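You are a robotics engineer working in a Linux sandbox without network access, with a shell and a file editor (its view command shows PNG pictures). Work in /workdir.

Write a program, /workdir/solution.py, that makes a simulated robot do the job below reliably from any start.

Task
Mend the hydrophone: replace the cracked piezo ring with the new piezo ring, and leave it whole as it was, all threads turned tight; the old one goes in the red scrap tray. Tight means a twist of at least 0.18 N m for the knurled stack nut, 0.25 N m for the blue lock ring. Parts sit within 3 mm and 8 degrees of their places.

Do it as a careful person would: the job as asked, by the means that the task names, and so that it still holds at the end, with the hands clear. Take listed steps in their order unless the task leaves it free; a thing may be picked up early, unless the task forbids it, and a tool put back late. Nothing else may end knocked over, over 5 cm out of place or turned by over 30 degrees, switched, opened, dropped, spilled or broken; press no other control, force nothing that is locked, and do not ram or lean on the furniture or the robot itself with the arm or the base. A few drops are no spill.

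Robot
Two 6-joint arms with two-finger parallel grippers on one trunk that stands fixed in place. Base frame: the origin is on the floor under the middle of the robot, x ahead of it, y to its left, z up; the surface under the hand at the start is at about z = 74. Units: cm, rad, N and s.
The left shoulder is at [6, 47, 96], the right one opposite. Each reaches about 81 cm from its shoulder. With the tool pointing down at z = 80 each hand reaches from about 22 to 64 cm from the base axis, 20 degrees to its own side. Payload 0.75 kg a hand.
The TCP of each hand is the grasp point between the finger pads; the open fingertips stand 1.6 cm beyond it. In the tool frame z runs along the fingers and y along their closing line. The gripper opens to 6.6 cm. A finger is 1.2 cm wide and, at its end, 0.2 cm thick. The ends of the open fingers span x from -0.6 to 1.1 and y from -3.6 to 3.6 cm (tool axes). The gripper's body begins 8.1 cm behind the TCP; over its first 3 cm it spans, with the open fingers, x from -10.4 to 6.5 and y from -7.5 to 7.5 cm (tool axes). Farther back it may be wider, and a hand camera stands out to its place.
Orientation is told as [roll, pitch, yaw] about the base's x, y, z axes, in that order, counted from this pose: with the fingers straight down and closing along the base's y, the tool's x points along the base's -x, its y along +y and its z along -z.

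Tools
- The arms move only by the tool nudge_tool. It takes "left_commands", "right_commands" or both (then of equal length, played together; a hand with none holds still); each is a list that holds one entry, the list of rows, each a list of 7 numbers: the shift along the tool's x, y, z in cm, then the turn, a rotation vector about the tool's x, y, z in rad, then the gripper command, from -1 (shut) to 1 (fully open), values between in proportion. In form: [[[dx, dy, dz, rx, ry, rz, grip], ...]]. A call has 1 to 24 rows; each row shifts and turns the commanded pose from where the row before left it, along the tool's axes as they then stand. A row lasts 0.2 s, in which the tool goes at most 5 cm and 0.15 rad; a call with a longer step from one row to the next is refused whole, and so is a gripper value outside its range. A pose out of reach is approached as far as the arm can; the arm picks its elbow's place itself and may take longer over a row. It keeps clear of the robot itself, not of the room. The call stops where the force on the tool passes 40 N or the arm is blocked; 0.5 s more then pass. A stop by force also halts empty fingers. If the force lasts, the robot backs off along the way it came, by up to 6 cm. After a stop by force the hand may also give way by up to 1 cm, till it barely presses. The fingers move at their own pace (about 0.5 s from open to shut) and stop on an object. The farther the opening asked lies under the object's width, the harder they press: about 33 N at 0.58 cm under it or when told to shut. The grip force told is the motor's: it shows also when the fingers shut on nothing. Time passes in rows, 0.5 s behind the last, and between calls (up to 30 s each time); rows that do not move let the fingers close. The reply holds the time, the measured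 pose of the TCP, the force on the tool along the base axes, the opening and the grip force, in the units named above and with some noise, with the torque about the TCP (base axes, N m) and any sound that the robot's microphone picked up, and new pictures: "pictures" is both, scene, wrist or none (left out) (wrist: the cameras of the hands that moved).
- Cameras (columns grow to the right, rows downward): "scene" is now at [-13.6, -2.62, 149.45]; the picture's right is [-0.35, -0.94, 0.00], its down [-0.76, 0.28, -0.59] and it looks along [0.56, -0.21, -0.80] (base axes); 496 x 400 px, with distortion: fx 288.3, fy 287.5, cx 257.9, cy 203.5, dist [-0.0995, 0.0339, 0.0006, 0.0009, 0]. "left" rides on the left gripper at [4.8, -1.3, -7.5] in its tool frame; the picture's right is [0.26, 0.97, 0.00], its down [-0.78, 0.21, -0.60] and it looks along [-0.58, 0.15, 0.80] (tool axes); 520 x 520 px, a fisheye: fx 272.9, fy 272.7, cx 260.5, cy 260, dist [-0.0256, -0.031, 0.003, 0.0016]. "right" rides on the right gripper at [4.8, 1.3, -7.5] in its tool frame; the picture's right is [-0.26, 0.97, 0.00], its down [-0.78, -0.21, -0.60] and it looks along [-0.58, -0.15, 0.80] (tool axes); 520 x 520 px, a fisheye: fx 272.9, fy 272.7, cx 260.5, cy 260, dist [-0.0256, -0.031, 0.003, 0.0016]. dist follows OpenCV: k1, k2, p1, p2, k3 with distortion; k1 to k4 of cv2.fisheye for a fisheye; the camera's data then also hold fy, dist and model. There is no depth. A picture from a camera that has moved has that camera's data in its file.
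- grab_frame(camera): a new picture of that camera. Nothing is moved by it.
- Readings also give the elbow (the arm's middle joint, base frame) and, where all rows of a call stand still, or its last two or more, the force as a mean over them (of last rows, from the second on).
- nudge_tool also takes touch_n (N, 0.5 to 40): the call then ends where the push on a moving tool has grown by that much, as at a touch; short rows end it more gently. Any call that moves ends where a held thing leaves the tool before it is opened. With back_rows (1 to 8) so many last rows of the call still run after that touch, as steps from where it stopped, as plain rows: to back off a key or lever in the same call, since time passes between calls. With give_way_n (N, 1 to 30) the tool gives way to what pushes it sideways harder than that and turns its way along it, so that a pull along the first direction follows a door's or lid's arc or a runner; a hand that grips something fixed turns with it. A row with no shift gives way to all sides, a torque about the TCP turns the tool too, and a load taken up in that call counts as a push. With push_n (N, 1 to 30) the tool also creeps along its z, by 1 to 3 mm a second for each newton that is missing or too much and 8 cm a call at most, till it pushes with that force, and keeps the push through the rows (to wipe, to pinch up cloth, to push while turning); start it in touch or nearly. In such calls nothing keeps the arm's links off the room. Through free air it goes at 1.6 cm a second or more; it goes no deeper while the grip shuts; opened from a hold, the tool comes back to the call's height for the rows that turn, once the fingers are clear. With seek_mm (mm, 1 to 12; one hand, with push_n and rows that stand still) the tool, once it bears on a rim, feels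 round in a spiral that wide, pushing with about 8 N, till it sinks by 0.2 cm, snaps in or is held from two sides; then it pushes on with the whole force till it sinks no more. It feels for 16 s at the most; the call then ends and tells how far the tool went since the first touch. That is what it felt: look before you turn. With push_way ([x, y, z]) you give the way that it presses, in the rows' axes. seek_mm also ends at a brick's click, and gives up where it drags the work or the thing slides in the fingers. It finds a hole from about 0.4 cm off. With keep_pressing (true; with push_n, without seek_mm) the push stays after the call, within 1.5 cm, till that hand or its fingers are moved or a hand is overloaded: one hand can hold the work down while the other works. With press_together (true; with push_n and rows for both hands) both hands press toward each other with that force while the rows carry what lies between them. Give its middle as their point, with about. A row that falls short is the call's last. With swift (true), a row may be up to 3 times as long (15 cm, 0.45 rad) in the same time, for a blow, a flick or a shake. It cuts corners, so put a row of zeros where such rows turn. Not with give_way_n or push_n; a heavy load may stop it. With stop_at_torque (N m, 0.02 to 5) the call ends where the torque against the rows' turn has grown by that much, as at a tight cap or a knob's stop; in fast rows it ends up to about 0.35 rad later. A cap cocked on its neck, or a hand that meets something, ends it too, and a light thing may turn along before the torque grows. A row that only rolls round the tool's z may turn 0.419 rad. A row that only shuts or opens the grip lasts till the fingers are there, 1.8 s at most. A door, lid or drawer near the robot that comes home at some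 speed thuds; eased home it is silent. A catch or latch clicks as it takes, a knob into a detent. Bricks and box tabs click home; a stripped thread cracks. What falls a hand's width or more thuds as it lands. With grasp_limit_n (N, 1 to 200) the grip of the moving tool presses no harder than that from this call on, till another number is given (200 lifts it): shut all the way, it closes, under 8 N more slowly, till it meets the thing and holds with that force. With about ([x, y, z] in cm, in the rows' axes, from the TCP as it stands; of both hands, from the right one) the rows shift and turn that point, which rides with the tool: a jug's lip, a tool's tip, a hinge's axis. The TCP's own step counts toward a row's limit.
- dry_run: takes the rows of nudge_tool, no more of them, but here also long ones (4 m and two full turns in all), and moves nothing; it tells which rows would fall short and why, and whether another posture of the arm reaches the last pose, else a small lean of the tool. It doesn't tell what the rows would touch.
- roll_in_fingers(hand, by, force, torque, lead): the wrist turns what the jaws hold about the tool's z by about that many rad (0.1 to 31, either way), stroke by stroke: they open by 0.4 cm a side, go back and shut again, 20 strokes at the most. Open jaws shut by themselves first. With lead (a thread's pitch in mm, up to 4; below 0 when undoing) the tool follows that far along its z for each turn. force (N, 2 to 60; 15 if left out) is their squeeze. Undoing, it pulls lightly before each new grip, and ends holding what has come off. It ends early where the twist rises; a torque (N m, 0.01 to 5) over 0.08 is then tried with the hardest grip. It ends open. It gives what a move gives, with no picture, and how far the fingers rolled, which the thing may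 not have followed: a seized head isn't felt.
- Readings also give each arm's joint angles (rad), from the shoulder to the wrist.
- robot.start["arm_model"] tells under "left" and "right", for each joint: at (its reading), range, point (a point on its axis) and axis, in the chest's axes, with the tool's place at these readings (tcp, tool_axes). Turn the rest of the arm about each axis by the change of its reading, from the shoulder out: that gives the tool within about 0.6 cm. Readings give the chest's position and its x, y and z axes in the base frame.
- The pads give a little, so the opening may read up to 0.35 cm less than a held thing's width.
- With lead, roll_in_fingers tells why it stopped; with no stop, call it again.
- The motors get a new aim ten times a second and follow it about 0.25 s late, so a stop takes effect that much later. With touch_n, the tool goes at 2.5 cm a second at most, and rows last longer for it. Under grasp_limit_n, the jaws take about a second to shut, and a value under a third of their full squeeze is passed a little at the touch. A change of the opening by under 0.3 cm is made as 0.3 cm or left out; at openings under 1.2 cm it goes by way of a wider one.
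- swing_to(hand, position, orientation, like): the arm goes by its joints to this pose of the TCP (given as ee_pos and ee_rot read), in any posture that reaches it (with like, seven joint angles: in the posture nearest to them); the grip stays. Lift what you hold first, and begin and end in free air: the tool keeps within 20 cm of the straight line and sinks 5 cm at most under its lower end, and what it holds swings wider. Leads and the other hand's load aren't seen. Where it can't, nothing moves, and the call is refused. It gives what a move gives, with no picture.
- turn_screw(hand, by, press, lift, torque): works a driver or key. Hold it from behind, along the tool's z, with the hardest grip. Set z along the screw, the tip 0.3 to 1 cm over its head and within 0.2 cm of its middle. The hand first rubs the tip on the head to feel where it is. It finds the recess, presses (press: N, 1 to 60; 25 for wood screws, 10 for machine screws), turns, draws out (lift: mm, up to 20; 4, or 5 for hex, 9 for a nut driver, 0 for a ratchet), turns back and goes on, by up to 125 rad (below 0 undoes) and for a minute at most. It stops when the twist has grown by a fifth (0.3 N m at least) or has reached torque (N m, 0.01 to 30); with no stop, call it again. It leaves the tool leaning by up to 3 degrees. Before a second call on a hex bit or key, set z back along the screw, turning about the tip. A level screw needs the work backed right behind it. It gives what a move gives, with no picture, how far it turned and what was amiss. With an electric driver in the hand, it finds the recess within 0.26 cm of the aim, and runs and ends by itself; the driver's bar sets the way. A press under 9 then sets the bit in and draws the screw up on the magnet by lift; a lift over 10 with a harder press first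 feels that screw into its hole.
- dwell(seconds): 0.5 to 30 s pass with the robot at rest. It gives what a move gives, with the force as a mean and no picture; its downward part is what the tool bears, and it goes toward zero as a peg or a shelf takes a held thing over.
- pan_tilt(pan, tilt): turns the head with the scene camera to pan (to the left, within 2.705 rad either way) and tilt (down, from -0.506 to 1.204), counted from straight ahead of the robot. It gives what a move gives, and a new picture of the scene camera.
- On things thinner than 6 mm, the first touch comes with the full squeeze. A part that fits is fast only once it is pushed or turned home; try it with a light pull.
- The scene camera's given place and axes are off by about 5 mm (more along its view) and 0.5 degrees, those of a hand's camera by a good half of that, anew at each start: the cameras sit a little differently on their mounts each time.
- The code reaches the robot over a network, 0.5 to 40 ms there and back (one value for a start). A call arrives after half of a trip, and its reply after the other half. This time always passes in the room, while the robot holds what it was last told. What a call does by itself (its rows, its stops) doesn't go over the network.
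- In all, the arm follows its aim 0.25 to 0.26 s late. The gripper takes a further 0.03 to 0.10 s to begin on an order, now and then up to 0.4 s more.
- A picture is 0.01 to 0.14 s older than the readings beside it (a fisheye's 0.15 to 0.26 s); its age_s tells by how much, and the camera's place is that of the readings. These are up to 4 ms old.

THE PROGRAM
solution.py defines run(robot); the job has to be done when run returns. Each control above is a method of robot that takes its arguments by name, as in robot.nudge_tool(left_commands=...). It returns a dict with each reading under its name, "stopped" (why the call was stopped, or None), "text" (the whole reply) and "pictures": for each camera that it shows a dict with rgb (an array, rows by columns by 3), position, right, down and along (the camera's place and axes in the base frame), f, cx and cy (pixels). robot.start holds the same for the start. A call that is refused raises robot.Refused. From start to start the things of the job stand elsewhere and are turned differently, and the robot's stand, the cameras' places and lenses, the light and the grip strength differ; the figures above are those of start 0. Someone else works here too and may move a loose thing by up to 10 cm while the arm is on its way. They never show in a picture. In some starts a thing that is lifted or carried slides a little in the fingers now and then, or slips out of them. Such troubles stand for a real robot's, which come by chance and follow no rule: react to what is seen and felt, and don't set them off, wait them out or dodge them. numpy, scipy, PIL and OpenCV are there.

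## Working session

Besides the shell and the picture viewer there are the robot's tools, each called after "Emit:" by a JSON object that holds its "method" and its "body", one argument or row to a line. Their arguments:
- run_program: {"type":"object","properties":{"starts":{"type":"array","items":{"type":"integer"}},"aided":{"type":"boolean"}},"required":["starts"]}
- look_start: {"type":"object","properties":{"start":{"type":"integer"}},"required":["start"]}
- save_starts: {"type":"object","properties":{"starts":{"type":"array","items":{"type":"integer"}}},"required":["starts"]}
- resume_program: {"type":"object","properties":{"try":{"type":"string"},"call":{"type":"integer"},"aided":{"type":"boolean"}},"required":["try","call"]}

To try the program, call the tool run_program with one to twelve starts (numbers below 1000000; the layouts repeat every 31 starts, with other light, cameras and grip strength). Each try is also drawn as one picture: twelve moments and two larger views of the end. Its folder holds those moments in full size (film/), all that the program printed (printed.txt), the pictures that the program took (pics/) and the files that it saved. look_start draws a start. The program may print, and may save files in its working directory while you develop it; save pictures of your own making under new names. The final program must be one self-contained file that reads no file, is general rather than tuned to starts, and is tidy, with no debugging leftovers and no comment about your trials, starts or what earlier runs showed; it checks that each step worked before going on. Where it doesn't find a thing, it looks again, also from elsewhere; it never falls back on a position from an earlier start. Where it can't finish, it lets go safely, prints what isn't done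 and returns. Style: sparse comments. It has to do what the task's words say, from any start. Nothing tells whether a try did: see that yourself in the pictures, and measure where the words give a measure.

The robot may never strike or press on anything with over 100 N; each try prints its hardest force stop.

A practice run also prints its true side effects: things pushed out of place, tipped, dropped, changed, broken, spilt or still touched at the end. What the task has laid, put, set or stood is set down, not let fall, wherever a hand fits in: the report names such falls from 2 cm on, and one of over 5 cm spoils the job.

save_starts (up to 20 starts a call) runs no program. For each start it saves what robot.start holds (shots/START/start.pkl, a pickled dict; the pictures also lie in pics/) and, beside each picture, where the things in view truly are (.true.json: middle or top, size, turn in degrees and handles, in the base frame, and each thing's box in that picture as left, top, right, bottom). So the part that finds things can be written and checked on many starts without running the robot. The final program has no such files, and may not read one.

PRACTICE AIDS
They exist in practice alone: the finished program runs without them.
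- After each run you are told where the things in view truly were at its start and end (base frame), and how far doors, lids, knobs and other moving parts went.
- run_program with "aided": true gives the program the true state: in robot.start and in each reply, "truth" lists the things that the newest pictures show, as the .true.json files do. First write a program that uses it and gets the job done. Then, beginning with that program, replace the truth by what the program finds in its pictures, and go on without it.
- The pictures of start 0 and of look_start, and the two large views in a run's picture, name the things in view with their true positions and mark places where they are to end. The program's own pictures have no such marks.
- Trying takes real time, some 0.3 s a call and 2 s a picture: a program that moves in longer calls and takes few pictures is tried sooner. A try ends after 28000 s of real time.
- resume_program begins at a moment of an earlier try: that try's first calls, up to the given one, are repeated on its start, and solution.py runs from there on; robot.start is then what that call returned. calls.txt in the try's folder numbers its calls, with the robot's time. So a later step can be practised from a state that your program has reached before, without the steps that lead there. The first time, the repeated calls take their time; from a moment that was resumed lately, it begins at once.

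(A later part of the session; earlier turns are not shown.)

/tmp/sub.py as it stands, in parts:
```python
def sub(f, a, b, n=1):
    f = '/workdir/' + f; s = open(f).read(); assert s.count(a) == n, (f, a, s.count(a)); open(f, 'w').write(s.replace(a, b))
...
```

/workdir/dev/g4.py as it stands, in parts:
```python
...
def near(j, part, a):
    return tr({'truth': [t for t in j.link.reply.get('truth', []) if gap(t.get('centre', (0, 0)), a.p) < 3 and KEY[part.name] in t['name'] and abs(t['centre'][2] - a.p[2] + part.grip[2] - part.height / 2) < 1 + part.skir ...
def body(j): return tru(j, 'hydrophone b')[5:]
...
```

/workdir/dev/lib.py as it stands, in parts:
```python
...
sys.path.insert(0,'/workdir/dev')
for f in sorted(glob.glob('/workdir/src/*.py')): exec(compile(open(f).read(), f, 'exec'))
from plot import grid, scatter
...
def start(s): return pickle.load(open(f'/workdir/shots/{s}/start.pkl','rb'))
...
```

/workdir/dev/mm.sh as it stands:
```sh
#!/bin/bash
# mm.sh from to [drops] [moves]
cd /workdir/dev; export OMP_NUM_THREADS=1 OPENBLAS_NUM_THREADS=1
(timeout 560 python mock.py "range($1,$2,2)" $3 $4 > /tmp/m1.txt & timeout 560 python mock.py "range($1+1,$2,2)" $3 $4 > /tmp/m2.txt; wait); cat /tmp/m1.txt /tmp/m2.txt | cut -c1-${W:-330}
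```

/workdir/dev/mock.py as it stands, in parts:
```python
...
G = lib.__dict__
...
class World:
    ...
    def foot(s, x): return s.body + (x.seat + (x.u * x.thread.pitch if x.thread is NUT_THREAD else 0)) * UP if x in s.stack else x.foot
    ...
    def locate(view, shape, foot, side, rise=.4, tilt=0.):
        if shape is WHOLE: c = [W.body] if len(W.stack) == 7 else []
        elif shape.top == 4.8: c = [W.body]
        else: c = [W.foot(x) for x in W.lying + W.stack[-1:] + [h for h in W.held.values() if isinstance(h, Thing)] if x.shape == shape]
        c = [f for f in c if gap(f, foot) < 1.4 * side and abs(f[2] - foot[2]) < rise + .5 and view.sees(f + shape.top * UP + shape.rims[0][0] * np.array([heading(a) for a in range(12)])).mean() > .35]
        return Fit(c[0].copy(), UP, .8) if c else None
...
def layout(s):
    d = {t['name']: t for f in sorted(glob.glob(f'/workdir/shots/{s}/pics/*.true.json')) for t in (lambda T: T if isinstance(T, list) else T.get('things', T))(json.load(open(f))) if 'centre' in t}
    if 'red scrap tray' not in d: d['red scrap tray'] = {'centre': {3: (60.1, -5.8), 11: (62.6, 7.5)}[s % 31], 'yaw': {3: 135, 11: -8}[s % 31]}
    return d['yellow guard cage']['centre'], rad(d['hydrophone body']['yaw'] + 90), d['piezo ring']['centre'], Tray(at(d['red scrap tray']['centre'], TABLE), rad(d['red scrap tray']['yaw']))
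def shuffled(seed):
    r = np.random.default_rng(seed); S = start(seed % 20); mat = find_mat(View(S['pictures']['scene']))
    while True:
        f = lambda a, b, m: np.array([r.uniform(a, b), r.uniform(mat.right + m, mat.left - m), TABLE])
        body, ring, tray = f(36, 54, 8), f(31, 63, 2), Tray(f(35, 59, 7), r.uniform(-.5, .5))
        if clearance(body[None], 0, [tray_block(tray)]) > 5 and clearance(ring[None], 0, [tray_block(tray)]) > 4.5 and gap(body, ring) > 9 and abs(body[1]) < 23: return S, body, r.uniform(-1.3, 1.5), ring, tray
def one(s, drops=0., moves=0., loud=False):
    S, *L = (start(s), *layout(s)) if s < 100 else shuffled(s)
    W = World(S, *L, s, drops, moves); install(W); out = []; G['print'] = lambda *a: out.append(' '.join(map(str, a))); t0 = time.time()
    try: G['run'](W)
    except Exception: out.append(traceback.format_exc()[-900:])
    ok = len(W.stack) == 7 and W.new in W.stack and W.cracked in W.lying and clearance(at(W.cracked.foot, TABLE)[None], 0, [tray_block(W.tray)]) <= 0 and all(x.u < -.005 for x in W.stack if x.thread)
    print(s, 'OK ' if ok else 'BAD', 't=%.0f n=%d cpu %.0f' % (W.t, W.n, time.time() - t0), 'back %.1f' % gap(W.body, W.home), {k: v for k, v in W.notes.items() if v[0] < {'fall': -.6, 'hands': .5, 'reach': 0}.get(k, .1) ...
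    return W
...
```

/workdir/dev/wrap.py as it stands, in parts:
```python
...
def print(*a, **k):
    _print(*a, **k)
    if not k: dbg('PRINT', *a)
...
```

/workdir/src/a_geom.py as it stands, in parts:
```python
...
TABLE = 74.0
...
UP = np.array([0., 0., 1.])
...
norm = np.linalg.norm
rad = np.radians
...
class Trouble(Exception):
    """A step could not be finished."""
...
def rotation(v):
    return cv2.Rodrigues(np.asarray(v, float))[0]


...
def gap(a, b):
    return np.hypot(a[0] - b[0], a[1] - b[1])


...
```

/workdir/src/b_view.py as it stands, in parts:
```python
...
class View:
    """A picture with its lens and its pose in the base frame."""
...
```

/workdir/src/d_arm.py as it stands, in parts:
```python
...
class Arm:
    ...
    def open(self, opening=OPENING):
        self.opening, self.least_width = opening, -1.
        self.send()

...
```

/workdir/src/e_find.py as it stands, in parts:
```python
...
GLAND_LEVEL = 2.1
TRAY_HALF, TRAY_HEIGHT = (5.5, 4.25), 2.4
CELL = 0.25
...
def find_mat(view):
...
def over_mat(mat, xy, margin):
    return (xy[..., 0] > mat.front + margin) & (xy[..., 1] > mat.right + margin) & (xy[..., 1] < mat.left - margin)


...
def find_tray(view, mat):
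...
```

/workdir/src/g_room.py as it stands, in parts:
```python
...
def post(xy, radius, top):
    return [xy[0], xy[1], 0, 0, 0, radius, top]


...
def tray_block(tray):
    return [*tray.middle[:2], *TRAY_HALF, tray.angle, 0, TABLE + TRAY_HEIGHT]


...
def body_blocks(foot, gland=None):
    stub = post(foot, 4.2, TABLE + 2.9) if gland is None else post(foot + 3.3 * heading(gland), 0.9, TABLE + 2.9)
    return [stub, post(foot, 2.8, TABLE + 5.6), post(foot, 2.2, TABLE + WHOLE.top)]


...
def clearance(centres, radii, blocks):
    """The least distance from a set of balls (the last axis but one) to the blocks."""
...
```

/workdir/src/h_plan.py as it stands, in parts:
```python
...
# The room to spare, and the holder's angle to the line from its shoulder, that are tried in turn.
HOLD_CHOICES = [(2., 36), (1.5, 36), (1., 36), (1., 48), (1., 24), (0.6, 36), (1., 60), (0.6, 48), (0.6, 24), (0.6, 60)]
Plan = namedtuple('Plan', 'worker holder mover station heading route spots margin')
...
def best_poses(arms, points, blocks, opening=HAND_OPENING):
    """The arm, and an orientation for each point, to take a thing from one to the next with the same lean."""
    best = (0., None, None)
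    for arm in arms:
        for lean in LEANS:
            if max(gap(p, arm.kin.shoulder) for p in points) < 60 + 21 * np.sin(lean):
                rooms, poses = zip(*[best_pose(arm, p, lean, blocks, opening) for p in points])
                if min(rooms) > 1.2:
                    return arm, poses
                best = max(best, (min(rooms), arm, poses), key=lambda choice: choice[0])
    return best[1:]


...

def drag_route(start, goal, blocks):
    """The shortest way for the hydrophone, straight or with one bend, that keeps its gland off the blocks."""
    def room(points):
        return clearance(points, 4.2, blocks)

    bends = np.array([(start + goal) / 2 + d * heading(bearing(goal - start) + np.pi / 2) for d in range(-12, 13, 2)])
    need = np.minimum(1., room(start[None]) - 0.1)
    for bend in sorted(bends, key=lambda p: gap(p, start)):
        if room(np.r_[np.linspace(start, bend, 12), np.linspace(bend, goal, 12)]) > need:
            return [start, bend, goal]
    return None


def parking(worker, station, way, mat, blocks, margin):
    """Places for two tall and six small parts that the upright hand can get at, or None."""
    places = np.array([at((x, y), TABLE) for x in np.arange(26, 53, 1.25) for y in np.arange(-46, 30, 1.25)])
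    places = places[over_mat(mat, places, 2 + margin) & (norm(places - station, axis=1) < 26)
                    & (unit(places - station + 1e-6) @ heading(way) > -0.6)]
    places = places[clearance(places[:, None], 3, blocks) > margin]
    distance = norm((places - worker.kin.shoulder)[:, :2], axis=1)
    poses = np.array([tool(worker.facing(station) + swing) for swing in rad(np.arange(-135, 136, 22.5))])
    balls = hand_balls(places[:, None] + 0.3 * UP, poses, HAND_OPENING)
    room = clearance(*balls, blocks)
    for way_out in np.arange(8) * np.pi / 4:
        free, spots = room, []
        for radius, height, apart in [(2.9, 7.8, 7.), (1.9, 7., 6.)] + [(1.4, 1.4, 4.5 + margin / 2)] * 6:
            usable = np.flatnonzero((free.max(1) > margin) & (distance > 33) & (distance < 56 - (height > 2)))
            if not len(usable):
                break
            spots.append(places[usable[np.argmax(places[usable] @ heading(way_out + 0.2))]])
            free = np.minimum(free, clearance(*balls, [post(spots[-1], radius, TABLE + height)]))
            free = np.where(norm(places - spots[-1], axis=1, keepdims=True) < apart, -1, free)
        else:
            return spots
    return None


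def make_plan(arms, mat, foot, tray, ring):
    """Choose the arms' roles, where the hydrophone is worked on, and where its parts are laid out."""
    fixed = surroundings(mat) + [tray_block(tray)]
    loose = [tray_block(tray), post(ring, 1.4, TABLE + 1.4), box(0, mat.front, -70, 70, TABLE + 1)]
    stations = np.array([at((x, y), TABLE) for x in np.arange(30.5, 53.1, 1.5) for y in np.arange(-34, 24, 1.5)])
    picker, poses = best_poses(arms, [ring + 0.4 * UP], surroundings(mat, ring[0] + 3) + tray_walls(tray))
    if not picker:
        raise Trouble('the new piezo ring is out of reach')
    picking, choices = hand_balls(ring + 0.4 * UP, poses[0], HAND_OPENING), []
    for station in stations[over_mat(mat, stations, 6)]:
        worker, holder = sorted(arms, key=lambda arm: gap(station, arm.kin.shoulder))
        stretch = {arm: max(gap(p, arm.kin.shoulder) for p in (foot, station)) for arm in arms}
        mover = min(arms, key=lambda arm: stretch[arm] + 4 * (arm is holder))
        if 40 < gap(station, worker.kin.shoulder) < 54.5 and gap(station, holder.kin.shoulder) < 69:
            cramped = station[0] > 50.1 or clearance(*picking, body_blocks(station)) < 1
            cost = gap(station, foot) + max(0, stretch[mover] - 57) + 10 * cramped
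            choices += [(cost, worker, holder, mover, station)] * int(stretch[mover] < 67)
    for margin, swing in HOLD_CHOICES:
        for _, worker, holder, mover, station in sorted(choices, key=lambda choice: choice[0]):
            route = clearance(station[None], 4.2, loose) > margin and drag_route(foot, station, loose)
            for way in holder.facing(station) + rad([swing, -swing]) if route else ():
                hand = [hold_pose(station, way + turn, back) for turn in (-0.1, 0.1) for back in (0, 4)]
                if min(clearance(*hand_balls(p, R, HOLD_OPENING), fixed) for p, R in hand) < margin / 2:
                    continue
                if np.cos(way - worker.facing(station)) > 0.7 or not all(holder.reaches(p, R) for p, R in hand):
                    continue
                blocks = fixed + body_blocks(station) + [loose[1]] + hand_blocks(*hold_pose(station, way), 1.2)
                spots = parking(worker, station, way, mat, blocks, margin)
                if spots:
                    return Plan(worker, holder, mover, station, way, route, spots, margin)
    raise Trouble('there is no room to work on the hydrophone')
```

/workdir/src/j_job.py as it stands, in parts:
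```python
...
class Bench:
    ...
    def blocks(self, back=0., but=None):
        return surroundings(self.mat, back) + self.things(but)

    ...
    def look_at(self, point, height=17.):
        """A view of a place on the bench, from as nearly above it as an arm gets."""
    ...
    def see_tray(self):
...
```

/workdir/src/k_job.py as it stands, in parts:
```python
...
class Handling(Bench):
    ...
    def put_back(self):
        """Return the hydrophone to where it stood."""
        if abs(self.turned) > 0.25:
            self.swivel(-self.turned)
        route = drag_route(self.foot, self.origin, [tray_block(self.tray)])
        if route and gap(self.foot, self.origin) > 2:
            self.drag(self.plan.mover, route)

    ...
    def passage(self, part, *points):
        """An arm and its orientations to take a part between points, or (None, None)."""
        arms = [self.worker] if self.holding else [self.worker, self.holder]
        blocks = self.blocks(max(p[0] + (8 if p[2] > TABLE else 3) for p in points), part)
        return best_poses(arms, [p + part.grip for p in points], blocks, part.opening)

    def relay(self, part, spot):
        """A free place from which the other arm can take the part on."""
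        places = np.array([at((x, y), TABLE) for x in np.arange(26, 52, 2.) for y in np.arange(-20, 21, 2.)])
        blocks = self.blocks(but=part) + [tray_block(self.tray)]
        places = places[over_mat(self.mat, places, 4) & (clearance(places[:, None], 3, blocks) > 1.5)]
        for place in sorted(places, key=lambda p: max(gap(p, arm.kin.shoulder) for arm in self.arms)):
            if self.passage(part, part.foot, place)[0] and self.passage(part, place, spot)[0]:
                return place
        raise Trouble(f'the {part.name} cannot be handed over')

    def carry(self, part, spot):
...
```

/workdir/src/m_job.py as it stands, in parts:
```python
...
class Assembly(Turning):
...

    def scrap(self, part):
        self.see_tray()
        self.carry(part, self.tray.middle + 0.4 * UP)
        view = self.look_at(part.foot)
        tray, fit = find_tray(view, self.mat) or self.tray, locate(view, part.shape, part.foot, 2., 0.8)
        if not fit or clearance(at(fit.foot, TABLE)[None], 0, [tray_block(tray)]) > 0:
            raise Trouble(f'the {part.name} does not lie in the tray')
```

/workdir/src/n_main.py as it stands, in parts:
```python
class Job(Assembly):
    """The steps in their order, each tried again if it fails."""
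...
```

```bash
cd /workdir; cat /tmp/sub.py; cat > /tmp/e.py <<'EOF'
import sys; sys.path.insert(0,'/tmp')
from sub import *
sub('h_plan', "< 60 + 21 * np.sin(lean):", "< 58 + 22 * np.sin(lean):")
sub('m_job', """    def scrap(self, part):
        self.see_tray()
        self.carry(part, self.tray.middle + 0.4 * UP)
        view = self.look_at(part.foot)
        tray, fit = find_tray(view, self.mat) or self.tray, locate(view, part.shape, part.foot, 2., 0.8)
""", """    def tray_spot(self, part):
        \"\"\"The middle of the tray's floor, or the nearest point in the tray that a hand gets to.\"\"\"
        shifts = [np.array([x, y, z]) for z in (0, 0.6, 1.2) for x in (0, -1.5, 1.5, -3, 3) for y in (0, -1.5, 1.5)]
        for shift in sorted(shifts, key=lambda shift: norm(shift * [1, 1, 4])):
            spot = self.tray.middle + TRAY_FLOOR * UP + rotation(self.tray.angle * UP) @ shift
            if self.passage(part, spot)[0]:
                return spot
        raise Trouble('the scrap tray is out of reach')

    def scrap(self, part):
        self.see_tray()
        part.opening = part.width + 1.2
        self.carry(part, self.tray_spot(part))
        part.foot[2] = TABLE + TRAY_FLOOR
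        view = self.look_at(part.foot)
        tray, fit = find_tray(view, self.mat) or self.tray, locate(view, part.shape, part.foot, 2., 0.8)
""")
sub('e_find', "TRAY_HALF, TRAY_HEIGHT = (5.5, 4.25), 2.4", "TRAY_HALF, TRAY_FLOOR, TRAY_HEIGHT = (5.5, 4.25), 0.4, 2.4")
sub('k_job', "np.arange(26, 52, 2.) for y in np.arange(-20, 21, 2.)])", "np.arange(26, 52, 3.) for y in np.arange(-18, 19, 3.)])")
sub('k_job', "for arm in self.arms)):\n            if self.passage", "for arm in self.arms))[:40]:\n            if self.passage")
EOF
python /tmp/e.py; cd dev; time python mock.py "[11]"
```

```text
def sub(f, a, b, n=1):
    f = '/workdir/' + f; s = open(f).read(); assert s.count(a) == n, (f, a, s.count(a)); open(f, 'w').write(s.replace(a, b))
def between(f, a, b, new):
    f = '/workdir/' + f; s = open(f).read(); i = s.index(a); j = s.index(b, i); open(f, 'w').write(s[:i] + new + s[j:])
11 BAD t=616 n=392 cpu 284 back 6.5 {} TA: the upper piezo ring cannot be handed over. Stopped: the upper piezo ring cannot be handed over.Traceback (most recent call last):
  File "/tmp/e.py", line 3, in <module>
    sub('h_plan', "< 60 + 21 * np.sin(lean):", "< 58 + 22 * np.sin(lean):")
    ~~~^^^^^^^^^^^^^^^^^^^^^^^^^^^^^^^^^^^^^^^^^^^^^^^^^^^^^^^^^^^^^^^^^^^^
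  File "/tmp/sub.py", line 2, in sub
    f = '/workdir/' + f; s = open(f).read(); assert s.count(a) == n, (f, a, s.count(a)); open(f, 'w').write(s.replace(a, b))
                             ~~~~^^^
FileNotFoundError: [Errno 2] No such file or directory: '/workdir/h_plan'

real	4m44.527s
user	4m44.337s
sys	0m0.300s
```

```bash
cd /workdir; cat > /tmp/sub.py <<'EOF'
def path(f): return '/workdir/' + f if '/' in f else '/workdir/src/' + f + '.py'
def sub(f, a, b, n=1):
    f = path(f); s = open(f).read(); assert s.count(a) == n, (f, a, s.count(a)); open(f, 'w').write(s.replace(a, b))
def between(f, a, b, new):
    f = path(f); s = open(f).read(); i = s.index(a); j = s.index(b, i); open(f, 'w').write(s[:i] + new + s[j:])
EOF
python /tmp/e.py && cd dev && time timeout 100 python mock.py "[11]"
```

```text
11 OK  t=646 n=398 cpu 7 back 0.0 {'room': (-1.18, 370), 'parts': (-0.15, 370)}
real	0m7.889s
user	0m7.759s
sys	0m0.263s
```

```bash
cd /workdir/dev; time ./mm.sh 0 20; time ./mm.sh 100 140
```

```text
0 OK  t=756 n=465 cpu 12 back 0.0 {}
2 OK  t=743 n=462 cpu 9 back 0.0 {}
4 OK  t=760 n=471 cpu 9 back 0.0 {}
6 OK  t=769 n=474 cpu 11 back 0.0 {}
8 OK  t=752 n=456 cpu 11 back 0.1 {}
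10 OK  t=752 n=464 cpu 12 back 0.0 {}
12 OK  t=726 n=452 cpu 9 back 0.8 {'room': (-0.07, 65)}
14 OK  t=720 n=440 cpu 10 back 0.0 {}
16 OK  t=780 n=470 cpu 10 back 0.0 {}
18 OK  t=765 n=466 cpu 9 back 0.0 {'parts': (-0.02, 437)}
1 OK  t=672 n=408 cpu 10 back 0.0 {}
3 OK  t=656 n=401 cpu 9 back 0.0 {'room': (-2.42, 64)}
5 OK  t=698 n=422 cpu 9 back 0.0 {}
7 OK  t=682 n=417 cpu 10 back 0.0 {}
9 OK  t=676 n=412 cpu 9 back 0.0 {'load': (-0.04, 285)}
11 OK  t=646 n=398 cpu 8 back 0.0 {'room': (-1.18, 370), 'parts': (-0.15, 370)}
13 OK  t=624 n=381 cpu 8 back 0.0 {}
15 OK  t=637 n=399 cpu 9 back 0.1 {}
17 OK  t=649 n=398 cpu 8 back 0.0 {}
19 OK  t=681 n=411 cpu 9 back 0.0 {}
100 BAD t=141 n=116 cpu 6 back 0.0 {} TA: there is no room to work on the hydrophone. Stopped: there is no room to work on the hydrophone.
102 OK  t=721 n=452 cpu 9 back 0.8 {}
104 OK  t=696 n=433 cpu 7 back 0.1 {}
106 OK  t=757 n=464 cpu 10 back 0.0 {}
108 OK  t=725 n=453 cpu 15 back 0.0 {}
110 OK  t=766 n=466 cpu 10 back 0.0 {}
112 OK  t=760 n=472 cpu 9 back 0.0 {}
114 OK  t=747 n=464 cpu 10 back 0.1 {'hands': (-0.47, 357)}
116 BAD t=145 n=116 cpu 8 back 0.0 {} TA: there is no room to work on the hydrophone. Stopped: there is no room to work on the hydrophone.
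118 OK  t=737 n=457 cpu 8 back 0.0 {}
120 OK  t=794 n=486 cpu 11 back 0.0 {'parts': (0.05, 77)}
122 OK  t=767 n=468 cpu 12 back 0.0 {}
124 OK  t=745 n=462 cpu 8 back 0.0 {}
126 OK  t=744 n=458 cpu 20 back 0.0 {}
128 OK  t=722 n=451 cpu 12 back 0.0 {'room': (-1.19, 66)}
130 OK  t=778 n=476 cpu 11 back 0.0 {'parts': (-0.15, 445)}
132 OK  t=740 n=458 cpu 14 back 0.0 {}
134 OK  t=743 n=456 cpu 12 back 0.0 {}
136 OK  t=751 n=458 cpu 9 back 0.0 {}
138 OK  t=723 n=447 cpu 12 back 7.5 {}
101 OK  t=680 n=406 cpu 10 back 0.0 {}
103 OK  t=643 n=398 cpu 7 back 0.0 {}
105 OK  t=688 n=418 cpu 12 back 0.1 {}
107 OK  t=630 n=384 cpu 11 back 0.0 {}
109 OK  t=667 n=414 cpu 8 back 0.0 {}
111 OK  t=643 n=396 cpu 8 back 0.0 {}
113 OK  t=677 n=415 cpu 8 back 0.0 {}
115 OK  t=670 n=407 cpu 8 back 0.0 {}
117 OK  t=698 n=420 cpu 26 back 0.0 {'room': (-0.61, 68)}
119 OK  t=597 n=363 cpu 7 back 0.0 {}
121 OK  t=674 n=413 cpu 8 back 0.0 {}
123 BAD t=146 n=116 cpu 3 back 0.0 {} TA: the new piezo ring is out of reach. Stopped: the new piezo ring is out of reach.
125 OK  t=636 n=387 cpu 7 back 0.0 {}
127 OK  t=636 n=397 cpu 9 back 0.0 {}
129 OK  t=646 n=395 cpu 10 back 0.0 {'room': (-0.52, 376)}
131 OK  t=674 n=414 cpu 16 back 0.1 {}
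133 OK  t=633 n=389 cpu 9 back 0.0 {}
135 OK  t=667 n=408 cpu 10 back 0.1 {}
137 OK  t=605 n=369 cpu 8 back 0.0 {'room': (-0.3, 361)}
139 OK  t=637 n=394 cpu 8 back 0.0 {'room': (-0.45, 366)}
real	1m43.595s
user	3m8.347s
sys	0m2.783s

real	3m36.034s
user	6m36.944s
sys	0m11.855s
```

```bash
cd /workdir/dev; cat > /tmp/q1.py <<'EOF'
import sys; sys.path.insert(0,'/workdir/dev')
from mock import *
def d(p): return 'L%.0f R%.0f'%(gap(p,(6,47)),gap(p,(6,-47)))
for s in list(range(20))+[100,116,123]:
    S,*L=(start(s),*layout(s)) if s<100 else shuffled(s)
    m=find_mat(View(S['pictures']['scene']))
    print(s,'mat',np.array(m),'body',np.round(L[0][:2],1),d(L[0]),'ring',np.round(L[2][:2],1),d(L[2]),'tray',L[3].middle[:2].round(1),round(np.degrees(L[3].angle)),d(L[3].middle))
EOF
python /tmp/q1.py
```

```text
0 mat [ 29.25 -31.    23.25] body [ 52.1 -15.7] L78 R56 ring [43.4 -1. ] L61 R59 tray [53.3  1.7] 165 L65 R68
1 mat [ 24.  -35.   19.5] body [44.7 -7. ] L66 R56 ring [50.5  6.1] L60 R69 tray [39.5  2.8] -177 L55 R60
2 mat [ 24.5  -25.    30.25] body [45.7 -5.4] L66 R58 ring [49.1  5.3] L60 R68 tray [35.7  7.8] 93 L49 R62
3 mat [ 29.75 -46.5    8.25] body [ 46.8 -17.5] L76 R50 ring [ 66.4 -20.4] L91 R66 tray [60.1 -5.8] 135 L76 R68
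4 mat [ 24.75 -36.75  18.  ] body [37.1  8.7] L49 R64 ring [50.9  2.1] L63 R67 tray [42.4 -5.7] -95 L64 R55
5 mat [ 30.   -31.5   23.75] body [44.9 -2.3] L63 R59 ring [45.9 21.1] L48 R79 tray [52.4  9.2] 6 L60 R73
6 mat [ 25.5  -30.75  24.25] body [36.7 16.4] L43 R70 ring [54.7 -1.6] L69 R67 tray [50.6 12.3] 179 L57 R74
7 mat [ 30.25 -40.5   14.25] body [37.9 10.2] L49 R65 ring [49.1  7.4] L59 R69 tray [53.6 -8.2] 178 L73 R61
8 mat [ 24.25 -40.    14.5 ] body [ 49.5 -15.5] L76 R54 ring [50.3  0. ] L65 R65 tray [39.3  7.4] -57 L52 R64
9 mat [ 24.75 -36.5   18.  ] body [ 45.1 -13.8] L72 R51 ring [ 54.4 -10.1] L75 R61 tray [43.1 13.1] 119 L50 R71
10 mat [ 24.5 -30.   25. ] body [ 46.5 -14.8] L74 R52 ring [36.4 11.8] L47 R66 tray [46.4  0. ] 96 L62 R62
11 mat [ 24.   -25.75  29.25] body [39.9  1. ] L57 R59 ring [31.9 13.9] L42 R66 tray [62.6  7.5] -8 L69 R79
12 mat [ 25.25 -40.    14.5 ] body [37.3 -8.1] L63 R50 ring [60.7 -6.3] L76 R68 tray [50.3 -0.6] 96 L65 R64
13 mat [ 23.  -45.5   9. ] body [ 45.3 -17.5] L76 R49 ring [40.4  6.3] L53 R63 tray [55.7 -5.1] 173 L72 R65
14 mat [ 24.75 -36.75  17.75] body [37.6 -3.7] L60 R54 ring [ 56.4 -12.9] L78 R61 tray [53.7  2.4] -41 L65 R69
15 mat [ 24.5  -26.25  28.  ] body [42.1 11.4] L51 R69 ring [39.9 28.9] L38 R83 tray [56.9 11.3] -5 L62 R77
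16 mat [ 30.5  -31.75  23.  ] body [51.7 -9.1] L72 R59 ring [38.9 10.3] L49 R66 tray [58.  19.6] -115 L59 R84
17 mat [ 24.75 -39.25  15.75] body [ 44.3 -21.6] L79 R46 ring [34.2  1.5] L54 R56 tray [48.8 -5.8] 24 L68 R59
18 mat [ 29.75 -47.     8.  ] body [ 49.2 -14. ] L75 R54 ring [48.2 -3. ] L65 R61 tray [57.7  1. ] -172 L69 R71
19 mat [ 24.   -47.     8.75] body [ 52.7 -13.4] L76 R58 ring [ 45.1 -14.3] L73 R51 tray [55.6  3.9] -77 L66 R71
100 mat [ 29.25 -31.    23.25] body [52.4  3.3] L64 R68 ring [37.1 20.3] L41 R74 tray [41.8  1.3] 5 L58 R60
116 mat [ 30.5  -31.75  23.  ] body [39.1 10.2] L49 R66 ring [61.6 18.5] L63 R86 tray [47.2 -0.4] -11 L63 R62
123 mat [ 29.75 -46.5    8.25] body [ 52.5 -14.3] L77 R57 ring [60.3 -0.6] L72 R71 tray [40.2 -4.2] 13 L62 R55
```

```bash
cd /workdir/dev; cat > /tmp/e.py <<'EOF'
import sys; sys.path.insert(0,'/tmp')
from sub import *
sub('dev/mock.py', "and abs(body[1]) < 23: return", "and abs(body[1]) < 23 and (seed < 200 or near(body) < 60 and near(ring) < 69.5 and near(tray.middle) < 69.5): return")
sub('dev/mock.py', "def shuffled(seed):", "def near(p): return min(gap(p, (6, 47)), gap(p, (6, -47)))\ndef shuffled(seed):")
EOF
python /tmp/e.py; cat > p2.py <<'EOF'
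from mock import *
for s in eval(sys.argv[1]):
    S,*L=(start(s),*layout(s)) if s<100 else shuffled(s)
    W=World(S,*L,s); j=Job(W); t0=time.time()
    try:
        p=make_plan(j.arms,W.mat,W.body,W.tray,W.new.foot); r='m %.1f %s drag %.0f'%(p.margin,p.worker.side,gap(p.station,W.body))
        if p.margin>=1 and time.time()-t0<6: continue
    except Trouble as t: r='FAIL '+str(t)
    print(s,r,'%.0fs'%(time.time()-t0),'mat',np.array(W.mat),'body',W.body[:2].round(1),'ring',W.new.foot[:2].round(1),'tray',W.tray.middle[:2].round(1),round(np.degrees(W.tray.angle)),flush=True)
EOF
export OMP_NUM_THREADS=1 OPENBLAS_NUM_THREADS=1; (timeout 500 python p2.py "range(200,500,2)" > /tmp/m1.txt & timeout 500 python p2.py "range(201,500,2)" > /tmp/m2.txt; wait); cat /tmp/m1.txt /tmp/m2.txt
```

```text
204 m 1.5 right drag 9 9s mat [ 24.75 -36.75  18.  ] body [45.7  2.7] ring [ 50.8 -23.3] tray [ 35.2 -21.5] -25
206 m 2.0 right drag 20 8s mat [ 25.5  -30.75  24.25] body [47.5 14.6] ring [40.6 21. ] tray [ 58.3 -10.9] -15
238 m 0.6 right drag 0 0s mat [ 29.75 -47.     8.  ] body [ 42.2 -11.7] ring [ 44.9 -24.2] tray [41.8  0.8] 15
276 FAIL there is no room to work on the hydrophone 0s mat [ 30.5  -31.75  23.  ] body [ 50.8 -21.4] ring [40.7 13.6] tray [ 38.4 -11.8] -3
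290 m 0.6 left drag 11 6s mat [ 24.5 -30.   25. ] body [47.1  6.9] ring [ 52.7 -11.7] tray [37.9 14. ] -27
304 m 2.0 right drag 11 8s mat [ 24.75 -36.75  18.  ] body [36.2  4.1] ring [ 52.6 -11.5] tray [ 47.3 -22.3] -9
316 m 0.6 left drag 9 3s mat [ 30.5  -31.75  23.  ] body [47.2 10.8] ring [ 45.7 -24.6] tray [45.8 -7.3] 22
320 m 0.6 left drag 5 1s mat [ 29.25 -31.    23.25] body [41.4 12.8] ring [ 54.4 -28.8] tray [36.8 -5.2] 20
322 m 1.5 right drag 8 11s mat [ 24.5  -25.    30.25] body [ 51.2 -12.6] ring [ 40.3 -22.7] tray [35.1 20.6] -10
340 m 0.6 right drag 21 2s mat [ 29.25 -31.    23.25] body [48.8 14.7] ring [ 47.1 -27.1] tray [ 43.7 -12.3] -13
358 FAIL there is no room to work on the hydrophone 0s mat [ 29.75 -47.     8.  ] body [46.1 -4.2] ring [35.   1.7] tray [ 45.3 -16. ] -1
360 m 0.6 left drag 7 16s mat [ 29.25 -31.    23.25] body [43.1  1.3] ring [ 59.2 -24.6] tray [ 43.2 -18.5] 14
368 FAIL there is no room to work on the hydrophone 0s mat [ 24.25 -40.    14.5 ] body [ 41.5 -22.3] ring [ 33.8 -10.8] tray [41.7 -2.1] -10
390 FAIL there is no room to work on the hydrophone 1s mat [ 24.5 -30.   25. ] body [47.4 14.1] ring [54.5 -2.5] tray [39.6  4.5] 25
400 m 0.6 right drag 4 9s mat [ 29.25 -31.    23.25] body [39.6  0.4] ring [62.3 -9.8] tray [ 43.  -17.7] -4
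432 FAIL there is no room to work on the hydrophone 0s mat [ 25.25 -40.    14.5 ] body [ 52.8 -10.4] ring [35.2  5.7] tray [41.8 -7.3] -15
438 FAIL the new piezo ring is out of reach 0s mat [ 29.75 -47.     8.  ] body [42.9 -6.5] ring [60.  5.] tray [ 35.7 -38.5] 20
440 FAIL there is no room to work on the hydrophone 0s mat [ 29.25 -31.    23.25] body [ 53.6 -20.5] ring [42.9 12. ] tray [ 42.  -11.2] -17
462 FAIL there is no room to work on the hydrophone 0s mat [ 24.5  -25.    30.25] body [37.9 21.4] ring [41.1 -9.5] tray [42.3 10.3] -18
223 FAIL there is no room to work on the hydrophone 0s mat [ 29.75 -46.5    8.25] body [ 48.3 -19.4] ring [ 34.9 -22.6] tray [39.5 -1.8] -25
229 FAIL there is no room to work on the hydrophone 0s mat [ 24.75 -36.5   18.  ] body [ 42.3 -13. ] ring [ 56.  -10.7] tray [35.2 -5.6] 25
235 m 2.0 left drag 20 6s mat [ 24.5  -26.25  28.  ] body [ 45.  -15.6] ring [ 33.1 -19.2] tray [56.5 -5.1] 19
243 m 0.6 right drag 9 5s mat [ 29.75 -46.5    8.25] body [44.5 -4.5] ring [57.4  2.4] tray [ 42.  -26.1] -5
263 FAIL there is no room to work on the hydrophone 0s mat [ 29.75 -46.5    8.25] body [43.5 -3.3] ring [ 42.5 -37.5] tray [ 41.4 -16.1] 21
271 m 0.6 left drag 20 1s mat [ 24.   -25.75  29.25] body [50.1 15.3] ring [ 50.3 -11. ] tray [39.6  2.2] -11
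295 FAIL there is no room to work on the hydrophone 1s mat [ 24.5  -26.25  28.  ] body [ 38.5 -15.8] ring [61.8 21.2] tray [39.9 -6.3] -4
317 m 2.0 right drag 12 9s mat [ 24.75 -39.25  15.75] body [41.5  3.4] ring [55.2 -7.8] tray [ 36.8 -23.6] 6
323 FAIL there is no room to work on the hydrophone 0s mat [ 29.75 -46.5    8.25] body [ 46.3 -15.6] ring [ 35.3 -22.7] tray [41.2 -3.9] -29
325 m 0.6 right drag 0 10s mat [ 30.   -31.5   23.75] body [44.4 -8.6] ring [51.8  3.1] tray [ 39.7 -20.4] 0
331 FAIL there is no room to work on the hydrophone 1s mat [ 24.   -25.75  29.25] body [ 49.  -13.8] ring [46.9 -0.1] tray [38.6 -8.1] -16
365 m 0.6 left drag 8 26s mat [ 30.   -31.5   23.75] body [37.9 11. ] ring [46.8 12.8] tray [ 46.  -21.5] 11
377 m 1.5 right drag 13 9s mat [ 24.75 -39.25  15.75] body [44.5  6.7] ring [53.8  1. ] tray [ 41.  -22.3] 14
403 FAIL there is no room to work on the hydrophone 0s mat [ 29.75 -46.5    8.25] body [ 49.3 -21.3] ring [ 39.  -15.9] tray [50.8 -7.4] 18
421 m 2.0 right drag 22 9s mat [ 24.  -35.   19.5] body [ 52.4 -13.2] ring [51.1 13.3] tray [ 43.1 -25.3] -4
443 FAIL there is no room to work on the hydrophone 0s mat [ 29.75 -46.5    8.25] body [ 37.2 -21.4] ring [53.  -3.2] tray [42.2 -4.2] -3
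455 m 2.0 left drag 17 7s mat [ 24.5  -26.25  28.  ] body [43.4 19.9] ring [32.4 25.9] tray [ 51.9 -14.5] -29
477 FAIL there is no room to work on the hydrophone 0s mat [ 24.75 -39.25  15.75] body [ 38.9 -20.7] ring [ 41.8 -36.8] tray [40.1 -8.4] 11
479 FAIL there is no room to work on the hydrophone 0s mat [ 24.   -47.     8.75] body [ 52.9 -14.1] ring [ 56.6 -24.4] tray [36.7 -1.3] 5
```

```bash
cd /workdir/dev; cat > p3.py <<'EOF'
from mock import *
import inspect
src=open('/workdir/src/h_plan.py').read()
V={'base':[],
 'swings':[("(0.6, 60)]","(0.6, 60), (0.6, 72), (0.6,16), (0.6,30),(0.6,42),(0.6,54),(0.6,66),(0.6,84)]")],
 'noring':[("post(ring, 1.4, TABLE + 1.4)","post((0,0), 1.4, TABLE + 1.4)")],
 'lean':[("rad(46)","rad(39)")],
 'reach':[("< 54.5 and","< 55.5 and"),("< 69:","< 71:")],
 'front':[("over_mat(mat, stations, 6)","over_mat(mat, stations, 4.5)")],
 'cos':[("> 0.7 or","> 0.9 or")],
 'nopark':[("if spots:","if True:")],
 'noroute':[("and drag_route(foot, station, loose)","")],
}
for s in eval(sys.argv[1]):
    S,*L=(start(s),*layout(s)) if s<100 else shuffled(s)
    W=World(S,*L,s); j=Job(W); out=[]
    for k,subs in V.items():
        t=src
        for a,b in subs: assert a in t,a; t=t.replace(a,b)
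        exec(t,G)
        try: p=G['make_plan'](j.arms,W.mat,W.body,W.tray,W.new.foot); out.append('%s(%.1f)'%(k,p.margin))
        except Trouble as e: pass
    print(s,*out,flush=True)
EOF
export OMP_NUM_THREADS=1 OPENBLAS_NUM_THREADS=1; (timeout 500 python p3.py "[116,276,358,368,390,432,440,462,223]" > /tmp/m1.txt & timeout 500 python p3.py "[229,263,295,323,331,403,443,477,479]" > /tmp/m2.txt; wait); cat /tmp/m1.txt /tmp/m2.txt
```

```text
116 front(0.6) nopark(1.0) noroute(1.0)
276 lean(0.6)
358 lean(1.0)
368 noring(1.0) noroute(0.6)
390 noring(0.6) lean(0.6) nopark(0.6) noroute(1.0)
432 nopark(1.0) noroute(0.6)
440 swings(0.6) lean(0.6)
462 lean(0.6) front(1.0) noroute(1.5)
223 lean(1.0)
229 reach(1.0) noroute(0.6)
263 lean(1.0)
295 noroute(0.6)
323 lean(1.0) front(0.6)
331 noring(1.0) noroute(1.0)
403 noring(2.0) noroute(0.6)
443 reach(0.6)
477
479 lean(1.5) reach(1.0)
```

```bash
cd /workdir/runs; ls | tail -18; ls 038_start2 | grep -v ck_; for d in 037* 038*; do echo "## $d"; grep -h "PRINT\|left the tool\|thud" $d/dbg.txt | cut -c1-200; done
```

```text
034_start1
035_start1
036_start1
037_start15
037_start3
037_start6
038_start0
038_start10
038_start11
038_start12
038_start13
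038_start2
038_start4
038_start5
038_start6
038_start7
038_start8
038_start9
calls.txt
dbg.txt
film
film.png
log.pkl
pics
printed.txt
solution.py
views.pkl
## 037_start15
## 037_start3
## 037_start6
PRINT Trying again: the hydrophone does not stand as planned.
PRINT Trying again: the lower piezo ring is not in sight.
PRINT Trying again: the lower piezo ring could not be gripped.
PRINT Trying again: the lower piezo ring is not in sight.
PRINT Trying again: the lower piezo ring is not in sight.
PRINT 761, in attempt
## 038_start0
PRINT While letting go: the right hand cannot reach [ 53.6 -13.5  89. ].
## 038_start10
## 038_start11
PRINT Trying again: the lower piezo ring cannot be handed over.
PRINT Trying again: the lower piezo ring cannot be handed over.
PRINT Trying again: the lower piezo ring cannot be handed over.
PRINT Trying again: the lower piezo ring cannot be handed over.
PRINT 
## 038_start12
## 038_start13
## 038_start2
   !! #79 stopped in row 7 (right hand): the held thing left the tool thud
PRINT Trying again: the right hand lost its load at [30.3 -2.7 89.2].
   !! #295 stopped in row 5 (left hand): the held thing left the tool None
PRINT Trying again: the left hand lost its load at [44.9  9.4 86.5].
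   !! #347 stopped in row 5 (left hand): the held thing left the tool None
PRINT Trying again: the left hand lost its load at [33.2 26.7 88.6].
   !! #384 stopped in row 9 (left hand): the held thing left the tool thud
PRINT Trying again: the left hand lost its load at [34.  18.3 88.8].
   !! #486 stopped in row 2 (right hand): the held thing left the tool None
PRINT Trying again: the left hand was stopped at [45.2 10.3 84.5]: stopped in row 2 (right hand): the held thing left the tool; the commanded pose is now the measured one.
PRINT Trying again: the right hand lost its load at [42.8  7.2 76.7].
   !! #506 stopped in row 2 (right hand): the held thing left the tool None
PRINT Trying again: the left hand was stopped at [45.2 10.1 84.6]: stopped in row 2 (right hand): the held thing left the tool; the commanded pose is now the measured one.
PRINT Trying again: the right hand lost its load at [42.9  6.5 75.8].
   !! #537 stopped in row 2 (right hand): the held thing left the tool None
<run_path>.Trouble: the left hand was stopped at [45.6 11.  84.4]: stopped in row 2 (right hand): the held thing left the tool; the commanded pose is now the measured one
PRINT p, 1)}: {reply["stopped"]}')
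<run_path>.Trouble: the left hand was stopped at [45.6 11.  84.4]: stopped in row 2 (right hand): the held thing left the tool; the commanded pose is now the measured one
## 038_start4
## 038_start5
PRINT Trying again: the holding hand could not measure the hydrophone.
PRINT Trying again: the holding hand could not measure the hydrophone.
PRINT Trying again: the holding hand could not measure the hydrophone.
PRINT Trying again: the holding hand could not measure the hydrophone.
PRINT ~~~^^
## 038_start6
   !! #204 stopped in row 11 (right hand): the held thing left the tool thud
PRINT Trying again: the right hand lost its load at [39.9 -7.3 88.9].
## 038_start7
   !! #421 stopped in row 11 (right hand): the held thing left the tool thud
PRINT Trying again: the right hand lost its load at [37.5 -4.6 95.2].
PRINT Trying again: the left hand cannot reach [36.  -6.  80.1].
PRINT Trying again: the left hand cannot reach [35.9 -6.  90.1].
## 038_start8
PRINT Trying again: the holding hand could not measure the hydrophone.
PRINT Trying again: the holding hand could not measure the hydrophone.
PRINT Trying again: the holding hand could not measure the hydrophone.
PRINT Trying again: the holding hand could not measure the hydrophone.
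PRINT ~~~^^
## 038_start9
```

```bash
cd /workdir/dev; cat > /tmp/q1.py <<'EOF'
import sys; sys.path.insert(0,'/workdir/dev')
from mock import *
for lean in (46,43,40):
    G['HOLD_LEAN']=rad(lean)
    for s in (1,4):
        W=one(s); print(lean, W.notes)
EOF
python /tmp/q1.py
```

```text
1 OK  t=672 n=408 cpu 11 back 0.0 {}
46 {'room': (2.61, 70), 'hands': (0.66, 82), 'parts': (0.32, 66), 'drag': (3.19, 400), 'load': (0.24, 290), 'fall': (-0.4, 379)}
4 OK  t=760 n=471 cpu 9 back 0.0 {}
46 {'room': (1.9, 84), 'hands': (0.66, 91), 'parts': (1.44, 289), 'drag': (2.12, 23), 'load': (0.26, 354), 'fall': (-0.4, 442)}
1 OK  t=676 n=408 cpu 8 back 0.0 {'hands': (-0.0, 83), 'load': (-0.19, 290)}
43 {'room': (0.96, 74), 'hands': (-0.0, 83), 'parts': (0.32, 66), 'drag': (3.19, 400), 'load': (-0.19, 290), 'fall': (-0.4, 379)}
4 OK  t=763 n=471 cpu 9 back 0.0 {'hands': (-0.01, 91)}
43 {'room': (1.5, 85), 'hands': (-0.01, 91), 'parts': (1.36, 80), 'drag': (1.27, 463), 'load': (0.19, 331), 'fall': (-0.4, 442)}
1 OK  t=667 n=398 cpu 8 back 1.7 {'hands': (-0.76, 83), 'load': (-0.57, 290)}
40 {'room': (1.2, 74), 'hands': (-0.76, 83), 'parts': (0.32, 66), 'drag': (3.12, 45), 'load': (-0.57, 290), 'fall': (-0.4, 379)}
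4 OK  t=763 n=471 cpu 13 back 0.0 {'hands': (-0.76, 91), 'load': (-0.32, 331)}
40 {'room': (2.22, 85), 'hands': (-0.76, 91), 'parts': (1.36, 80), 'drag': (1.27, 463), 'load': (-0.32, 331), 'fall': (-0.4, 442)}
```

```bash
cd /workdir/dev; cat > /tmp/e.py <<'EOF'
import sys; sys.path.insert(0,'/tmp')
from sub import *
between('h_plan', "def drag_route", "def parking", '''def drag_route(arm, start, goal, blocks, margin=1.):
    """The shortest way for the hydrophone, straight or with one bend, that keeps its gland off the blocks."""
    bends = (start + goal) / 2 + np.array([(x, y, 0) for x in range(-14, 15, 2) for y in range(-14, 15, 2)])
    bends = bends[norm((bends - arm.kin.shoulder)[:, :2], axis=1) < max(64, gap(start, arm.kin.shoulder))]
    room = clearance(np.r_[np.linspace(start, bends, 12), np.linspace(bends, goal, 12)].swapaxes(0, 1), 4.2, blocks)
    bends = bends[room > min(margin, clearance(start[None], 4.2, blocks) - 0.1)]
    return len(bends) and [start, min(bends, key=lambda p: gap(p, start) ** 2 + gap(p, goal) ** 2), goal]


''')
sub('h_plan', "and drag_route(foot, station, loose)", "and drag_route(mover, foot, station, loose, margin / 2)")
sub('h_plan', "over_mat(mat, stations, 6)", "over_mat(mat, stations, 4.5)")
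sub('h_plan', "np.arange(30.5, 53.1, 1.5)", "np.arange(29, 53.1, 1.5)")
sub('k_job', "drag_route(self.foot, self.origin, [tray_block(self.tray)])", "drag_route(self.plan.mover, self.foot, self.origin, [tray_block(self.tray)], 0.3)")
EOF
python /tmp/e.py; python - <<'EOF'
s=open('/workdir/dev/p3.py').read()
i=s.index("V={"); j=s.index("for s in eval")
s=s[:i]+'''V={'base':[],
 'swings':[("(0.6, 60)]","(0.6, 60), (0.6, 72), (0.6,16), (0.6,30),(0.6,42),(0.6,54),(0.6,66),(0.6,84)]")],
 'noring':[("post(ring, 1.4, TABLE + 1.4)","post((0,0), 1.4, TABLE + 1.4)")],
 'lean':[("rad(46)","rad(39)")],
 'wreach':[("< 54.5 and","< 55.5 and")], 'hreach':[("< 69:","< 72:")], 'near':[("if 40 <","if 35 <")],
 'grid':[("53.1, 1.5","53.1, .75"),("24, 1.5","24, .75")],
 'nopark':[("if spots:","if True:")],
 'noroute':[("and drag_route(mover, foot, station, loose, margin / 2)","")],
}
'''+s[j:]
open('/workdir/dev/p3.py','w').write(s)
EOF
export OMP_NUM_THREADS=1 OPENBLAS_NUM_THREADS=1; (timeout 500 python p3.py "[116,276,358,368,390,432,440,462,223]" > /tmp/m1.txt & timeout 500 python p3.py "[229,263,295,323,331,403,443,477,479]" > /tmp/m2.txt; wait); cat /tmp/m1.txt /tmp/m2.txt
```

```text
116 base(1.0) swings(1.0) noring(1.0) lean(1.0) wreach(1.0) hreach(1.0) near(1.0) grid(1.0) nopark(1.5) noroute(1.0)
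276 base(0.6) swings(0.6) noring(0.6) lean(0.6) wreach(0.6) hreach(0.6) near(0.6) grid(0.6) nopark(0.6) noroute(0.6)
358 base(0.6) swings(0.6) noring(0.6) lean(1.0) wreach(0.6) hreach(0.6) near(0.6) grid(0.6) nopark(0.6) noroute(0.6)
368 noring(1.0) hreach(1.0) near(0.6) noroute(0.6)
390 noring(0.6) lean(1.0) grid(0.6) nopark(0.6) noroute(1.0)
432 base(1.0) swings(1.0) noring(1.0) lean(1.0) wreach(1.0) hreach(1.0) near(1.0) grid(1.0) nopark(1.0) noroute(1.0)
440 base(0.6) swings(0.6) noring(0.6) lean(0.6) wreach(0.6) hreach(0.6) near(0.6) grid(0.6) nopark(0.6) noroute(0.6)
462 base(1.5) swings(1.5) noring(1.5) lean(1.5) wreach(1.5) hreach(1.5) near(1.5) grid(1.5) nopark(1.5) noroute(1.5)
223 lean(1.0) hreach(1.0)
229 base(0.6) swings(0.6) noring(0.6) lean(0.6) wreach(0.6) hreach(0.6) near(0.6) grid(0.6) nopark(1.0) noroute(0.6)
263 lean(1.0)
295 grid(0.6) noroute(1.0)
323 base(0.6) swings(0.6) noring(0.6) lean(1.0) wreach(0.6) hreach(0.6) near(0.6) grid(0.6) nopark(0.6) noroute(0.6)
331 noring(1.0) noroute(1.0)
403 noring(2.0) noroute(1.0)
443 lean(0.6) hreach(0.6)
477 lean(0.6) grid(0.6) nopark(1.0) noroute(1.0)
479 lean(1.5) hreach(1.0) grid(0.6)
```

```bash
cd /workdir/dev; cat > /tmp/e.py <<'EOF'
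import sys; sys.path.insert(0,'/tmp')
from sub import *
sub('h_plan', "np.arange(29, 53.1, 1.5) for y in np.arange(-34, 24, 1.5)", "np.arange(29, 54) for y in np.arange(-34, 24)")
sub('h_plan', "holder.kin.shoulder) < 69:", "holder.kin.shoulder) < 72:")
sub('h_plan', "cramped = station[0] > 50.1 or clearance(*picking, body_blocks(station)) < 1\n", "cramped = station[0] > 50 or gap(station, holder.kin.shoulder) > 69\n            cramped += clearance(*picking, body_blocks(station)) < 1\n")
EOF
python /tmp/e.py; sed -i 's/if p.margin>=1 and time.time()-t0<6: continue/if s>99 and time.time()-t0<20: continue/' p2.py
export OMP_NUM_THREADS=1 OPENBLAS_NUM_THREADS=1; (timeout 550 python p2.py "[*range(0,20,2),*range(200,500,2)]" > /tmp/m1.txt & timeout 550 python p2.py "[*range(1,20,2),*range(201,500,2)]" > /tmp/m2.txt; wait); cat /tmp/m1.txt /tmp/m2.txt | cut -c1-150
```

```text
0 m 2.0 right drag 18 6s mat [ 29.25 -31.    23.25] body [ 52.1 -15.7] ring [43.4 -1. ] tray [53.3  1.7] 165
2 m 1.5 right drag 4 1s mat [ 24.5  -25.    30.25] body [45.7 -5.4] ring [49.1  5.3] tray [35.7  7.8] 93
4 m 2.0 right drag 12 1s mat [ 24.75 -36.75  18.  ] body [37.1  8.7] ring [50.9  2.1] tray [42.4 -5.7] -95
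6 m 2.0 right drag 17 4s mat [ 25.5  -30.75  24.25] body [36.7 16.4] ring [54.7 -1.6] tray [50.6 12.3] 179
8 m 2.0 right drag 8 0s mat [ 24.25 -40.    14.5 ] body [ 49.5 -15.5] ring [50.3  0. ] tray [39.3  7.4] -57
10 m 2.0 right drag 13 1s mat [ 24.5 -30.   25. ] body [ 46.5 -14.8] ring [36.4 11.8] tray [46.4  0. ] 96
12 m 2.0 right drag 0 0s mat [ 25.25 -40.    14.5 ] body [37.3 -8.1] ring [60.7 -6.3] tray [50.3 -0.6] 96
14 m 2.0 right drag 0 0s mat [ 24.75 -36.75  17.75] body [37.6 -3.7] ring [ 56.4 -12.9] tray [53.7  2.4] -41
16 m 2.0 right drag 11 3s mat [ 30.5  -31.75  23.  ] body [51.7 -9.1] ring [38.9 10.3] tray [58.  19.6] -115
18 m 2.0 right drag 9 0s mat [ 29.75 -47.     8.  ] body [ 49.2 -14. ] ring [48.2 -3. ] tray [57.7  1. ] -172
204 m 1.5 right drag 10 22s mat [ 24.75 -36.75  18.  ] body [45.7  2.7] ring [ 50.8 -23.3] tray [ 35.2 -21.5] -25
322 m 1.5 right drag 7 28s mat [ 24.5  -25.    30.25] body [ 51.2 -12.6] ring [ 40.3 -22.7] tray [35.1 20.6] -10
360 m 0.6 left drag 7 41s mat [ 29.25 -31.    23.25] body [43.1  1.3] ring [ 59.2 -24.6] tray [ 43.2 -18.5] 14
400 m 1.0 left drag 5 26s mat [ 29.25 -31.    23.25] body [39.6  0.4] ring [62.3 -9.8] tray [ 43.  -17.7] -4
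438 FAIL the new piezo ring is out of reach 0s mat [ 29.75 -47.     8.  ] body [42.9 -6.5] ring [60.  5.] tray [ 35.7 -38.5] 20
1 m 1.5 right drag 2 1s mat [ 24.  -35.   19.5] body [44.7 -7. ] ring [50.5  6.1] tray [39.5  2.8] -177
3 m 2.0 right drag 8 0s mat [ 29.75 -46.5    8.25] body [ 46.8 -17.5] ring [ 66.4 -20.4] tray [60.1 -5.8] 135
5 m 2.0 right drag 6 0s mat [ 30.   -31.5   23.75] body [44.9 -2.3] ring [45.9 21.1] tray [52.4  9.2] 6
7 m 2.0 right drag 16 1s mat [ 30.25 -40.5   14.25] body [37.9 10.2] ring [49.1  7.4] tray [53.6 -8.2] 178
9 m 2.0 right drag 11 0s mat [ 24.75 -36.5   18.  ] body [ 45.1 -13.8] ring [ 54.4 -10.1] tray [43.1 13.1] 119
11 m 2.0 left drag 5 0s mat [ 24.   -25.75  29.25] body [39.9  1. ] ring [31.9 13.9] tray [62.6  7.5] -8
13 m 2.0 right drag 7 0s mat [ 23.  -45.5   9. ] body [ 45.3 -17.5] ring [40.4  6.3] tray [55.7 -5.1] 173
15 m 2.0 left drag 2 1s mat [ 24.5  -26.25  28.  ] body [42.1 11.4] ring [39.9 28.9] tray [56.9 11.3] -5
17 m 2.0 right drag 11 0s mat [ 24.75 -39.25  15.75] body [ 44.3 -21.6] ring [34.2  1.5] tray [48.8 -5.8] 24
19 m 2.0 right drag 16 0s mat [ 24.   -47.     8.75] body [ 52.7 -13.4] ring [ 45.1 -14.3] tray [55.6  3.9] -77
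243 m 0.6 right drag 7 21s mat [ 29.75 -46.5    8.25] body [44.5 -4.5] ring [57.4  2.4] tray [ 42.  -26.1] -5
263 FAIL there is no room to work on the hydrophone 1s mat [ 29.75 -46.5    8.25] body [43.5 -3.3] ring [ 42.5 -37.5] tray [ 41.4 -16.1] 21
317 m 2.0 right drag 13 22s mat [ 24.75 -39.25  15.75] body [41.5  3.4] ring [55.2 -7.8] tray [ 36.8 -23.6] 6
325 m 0.6 right drag 1 29s mat [ 30.   -31.5   23.75] body [44.4 -8.6] ring [51.8  3.1] tray [ 39.7 -20.4] 0
331 FAIL there is no room to work on the hydrophone 2s mat [ 24.   -25.75  29.25] body [ 49.  -13.8] ring [46.9 -0.1] tray [38.6 -8.1] -16
365 m 0.6 right drag 12 55s mat [ 30.   -31.5   23.75] body [37.9 11. ] ring [46.8 12.8] tray [ 46.  -21.5] 11
403 FAIL there is no room to work on the hydrophone 1s mat [ 29.75 -46.5    8.25] body [ 49.3 -21.3] ring [ 39.  -15.9] tray [50.8 -7.4] 18
```

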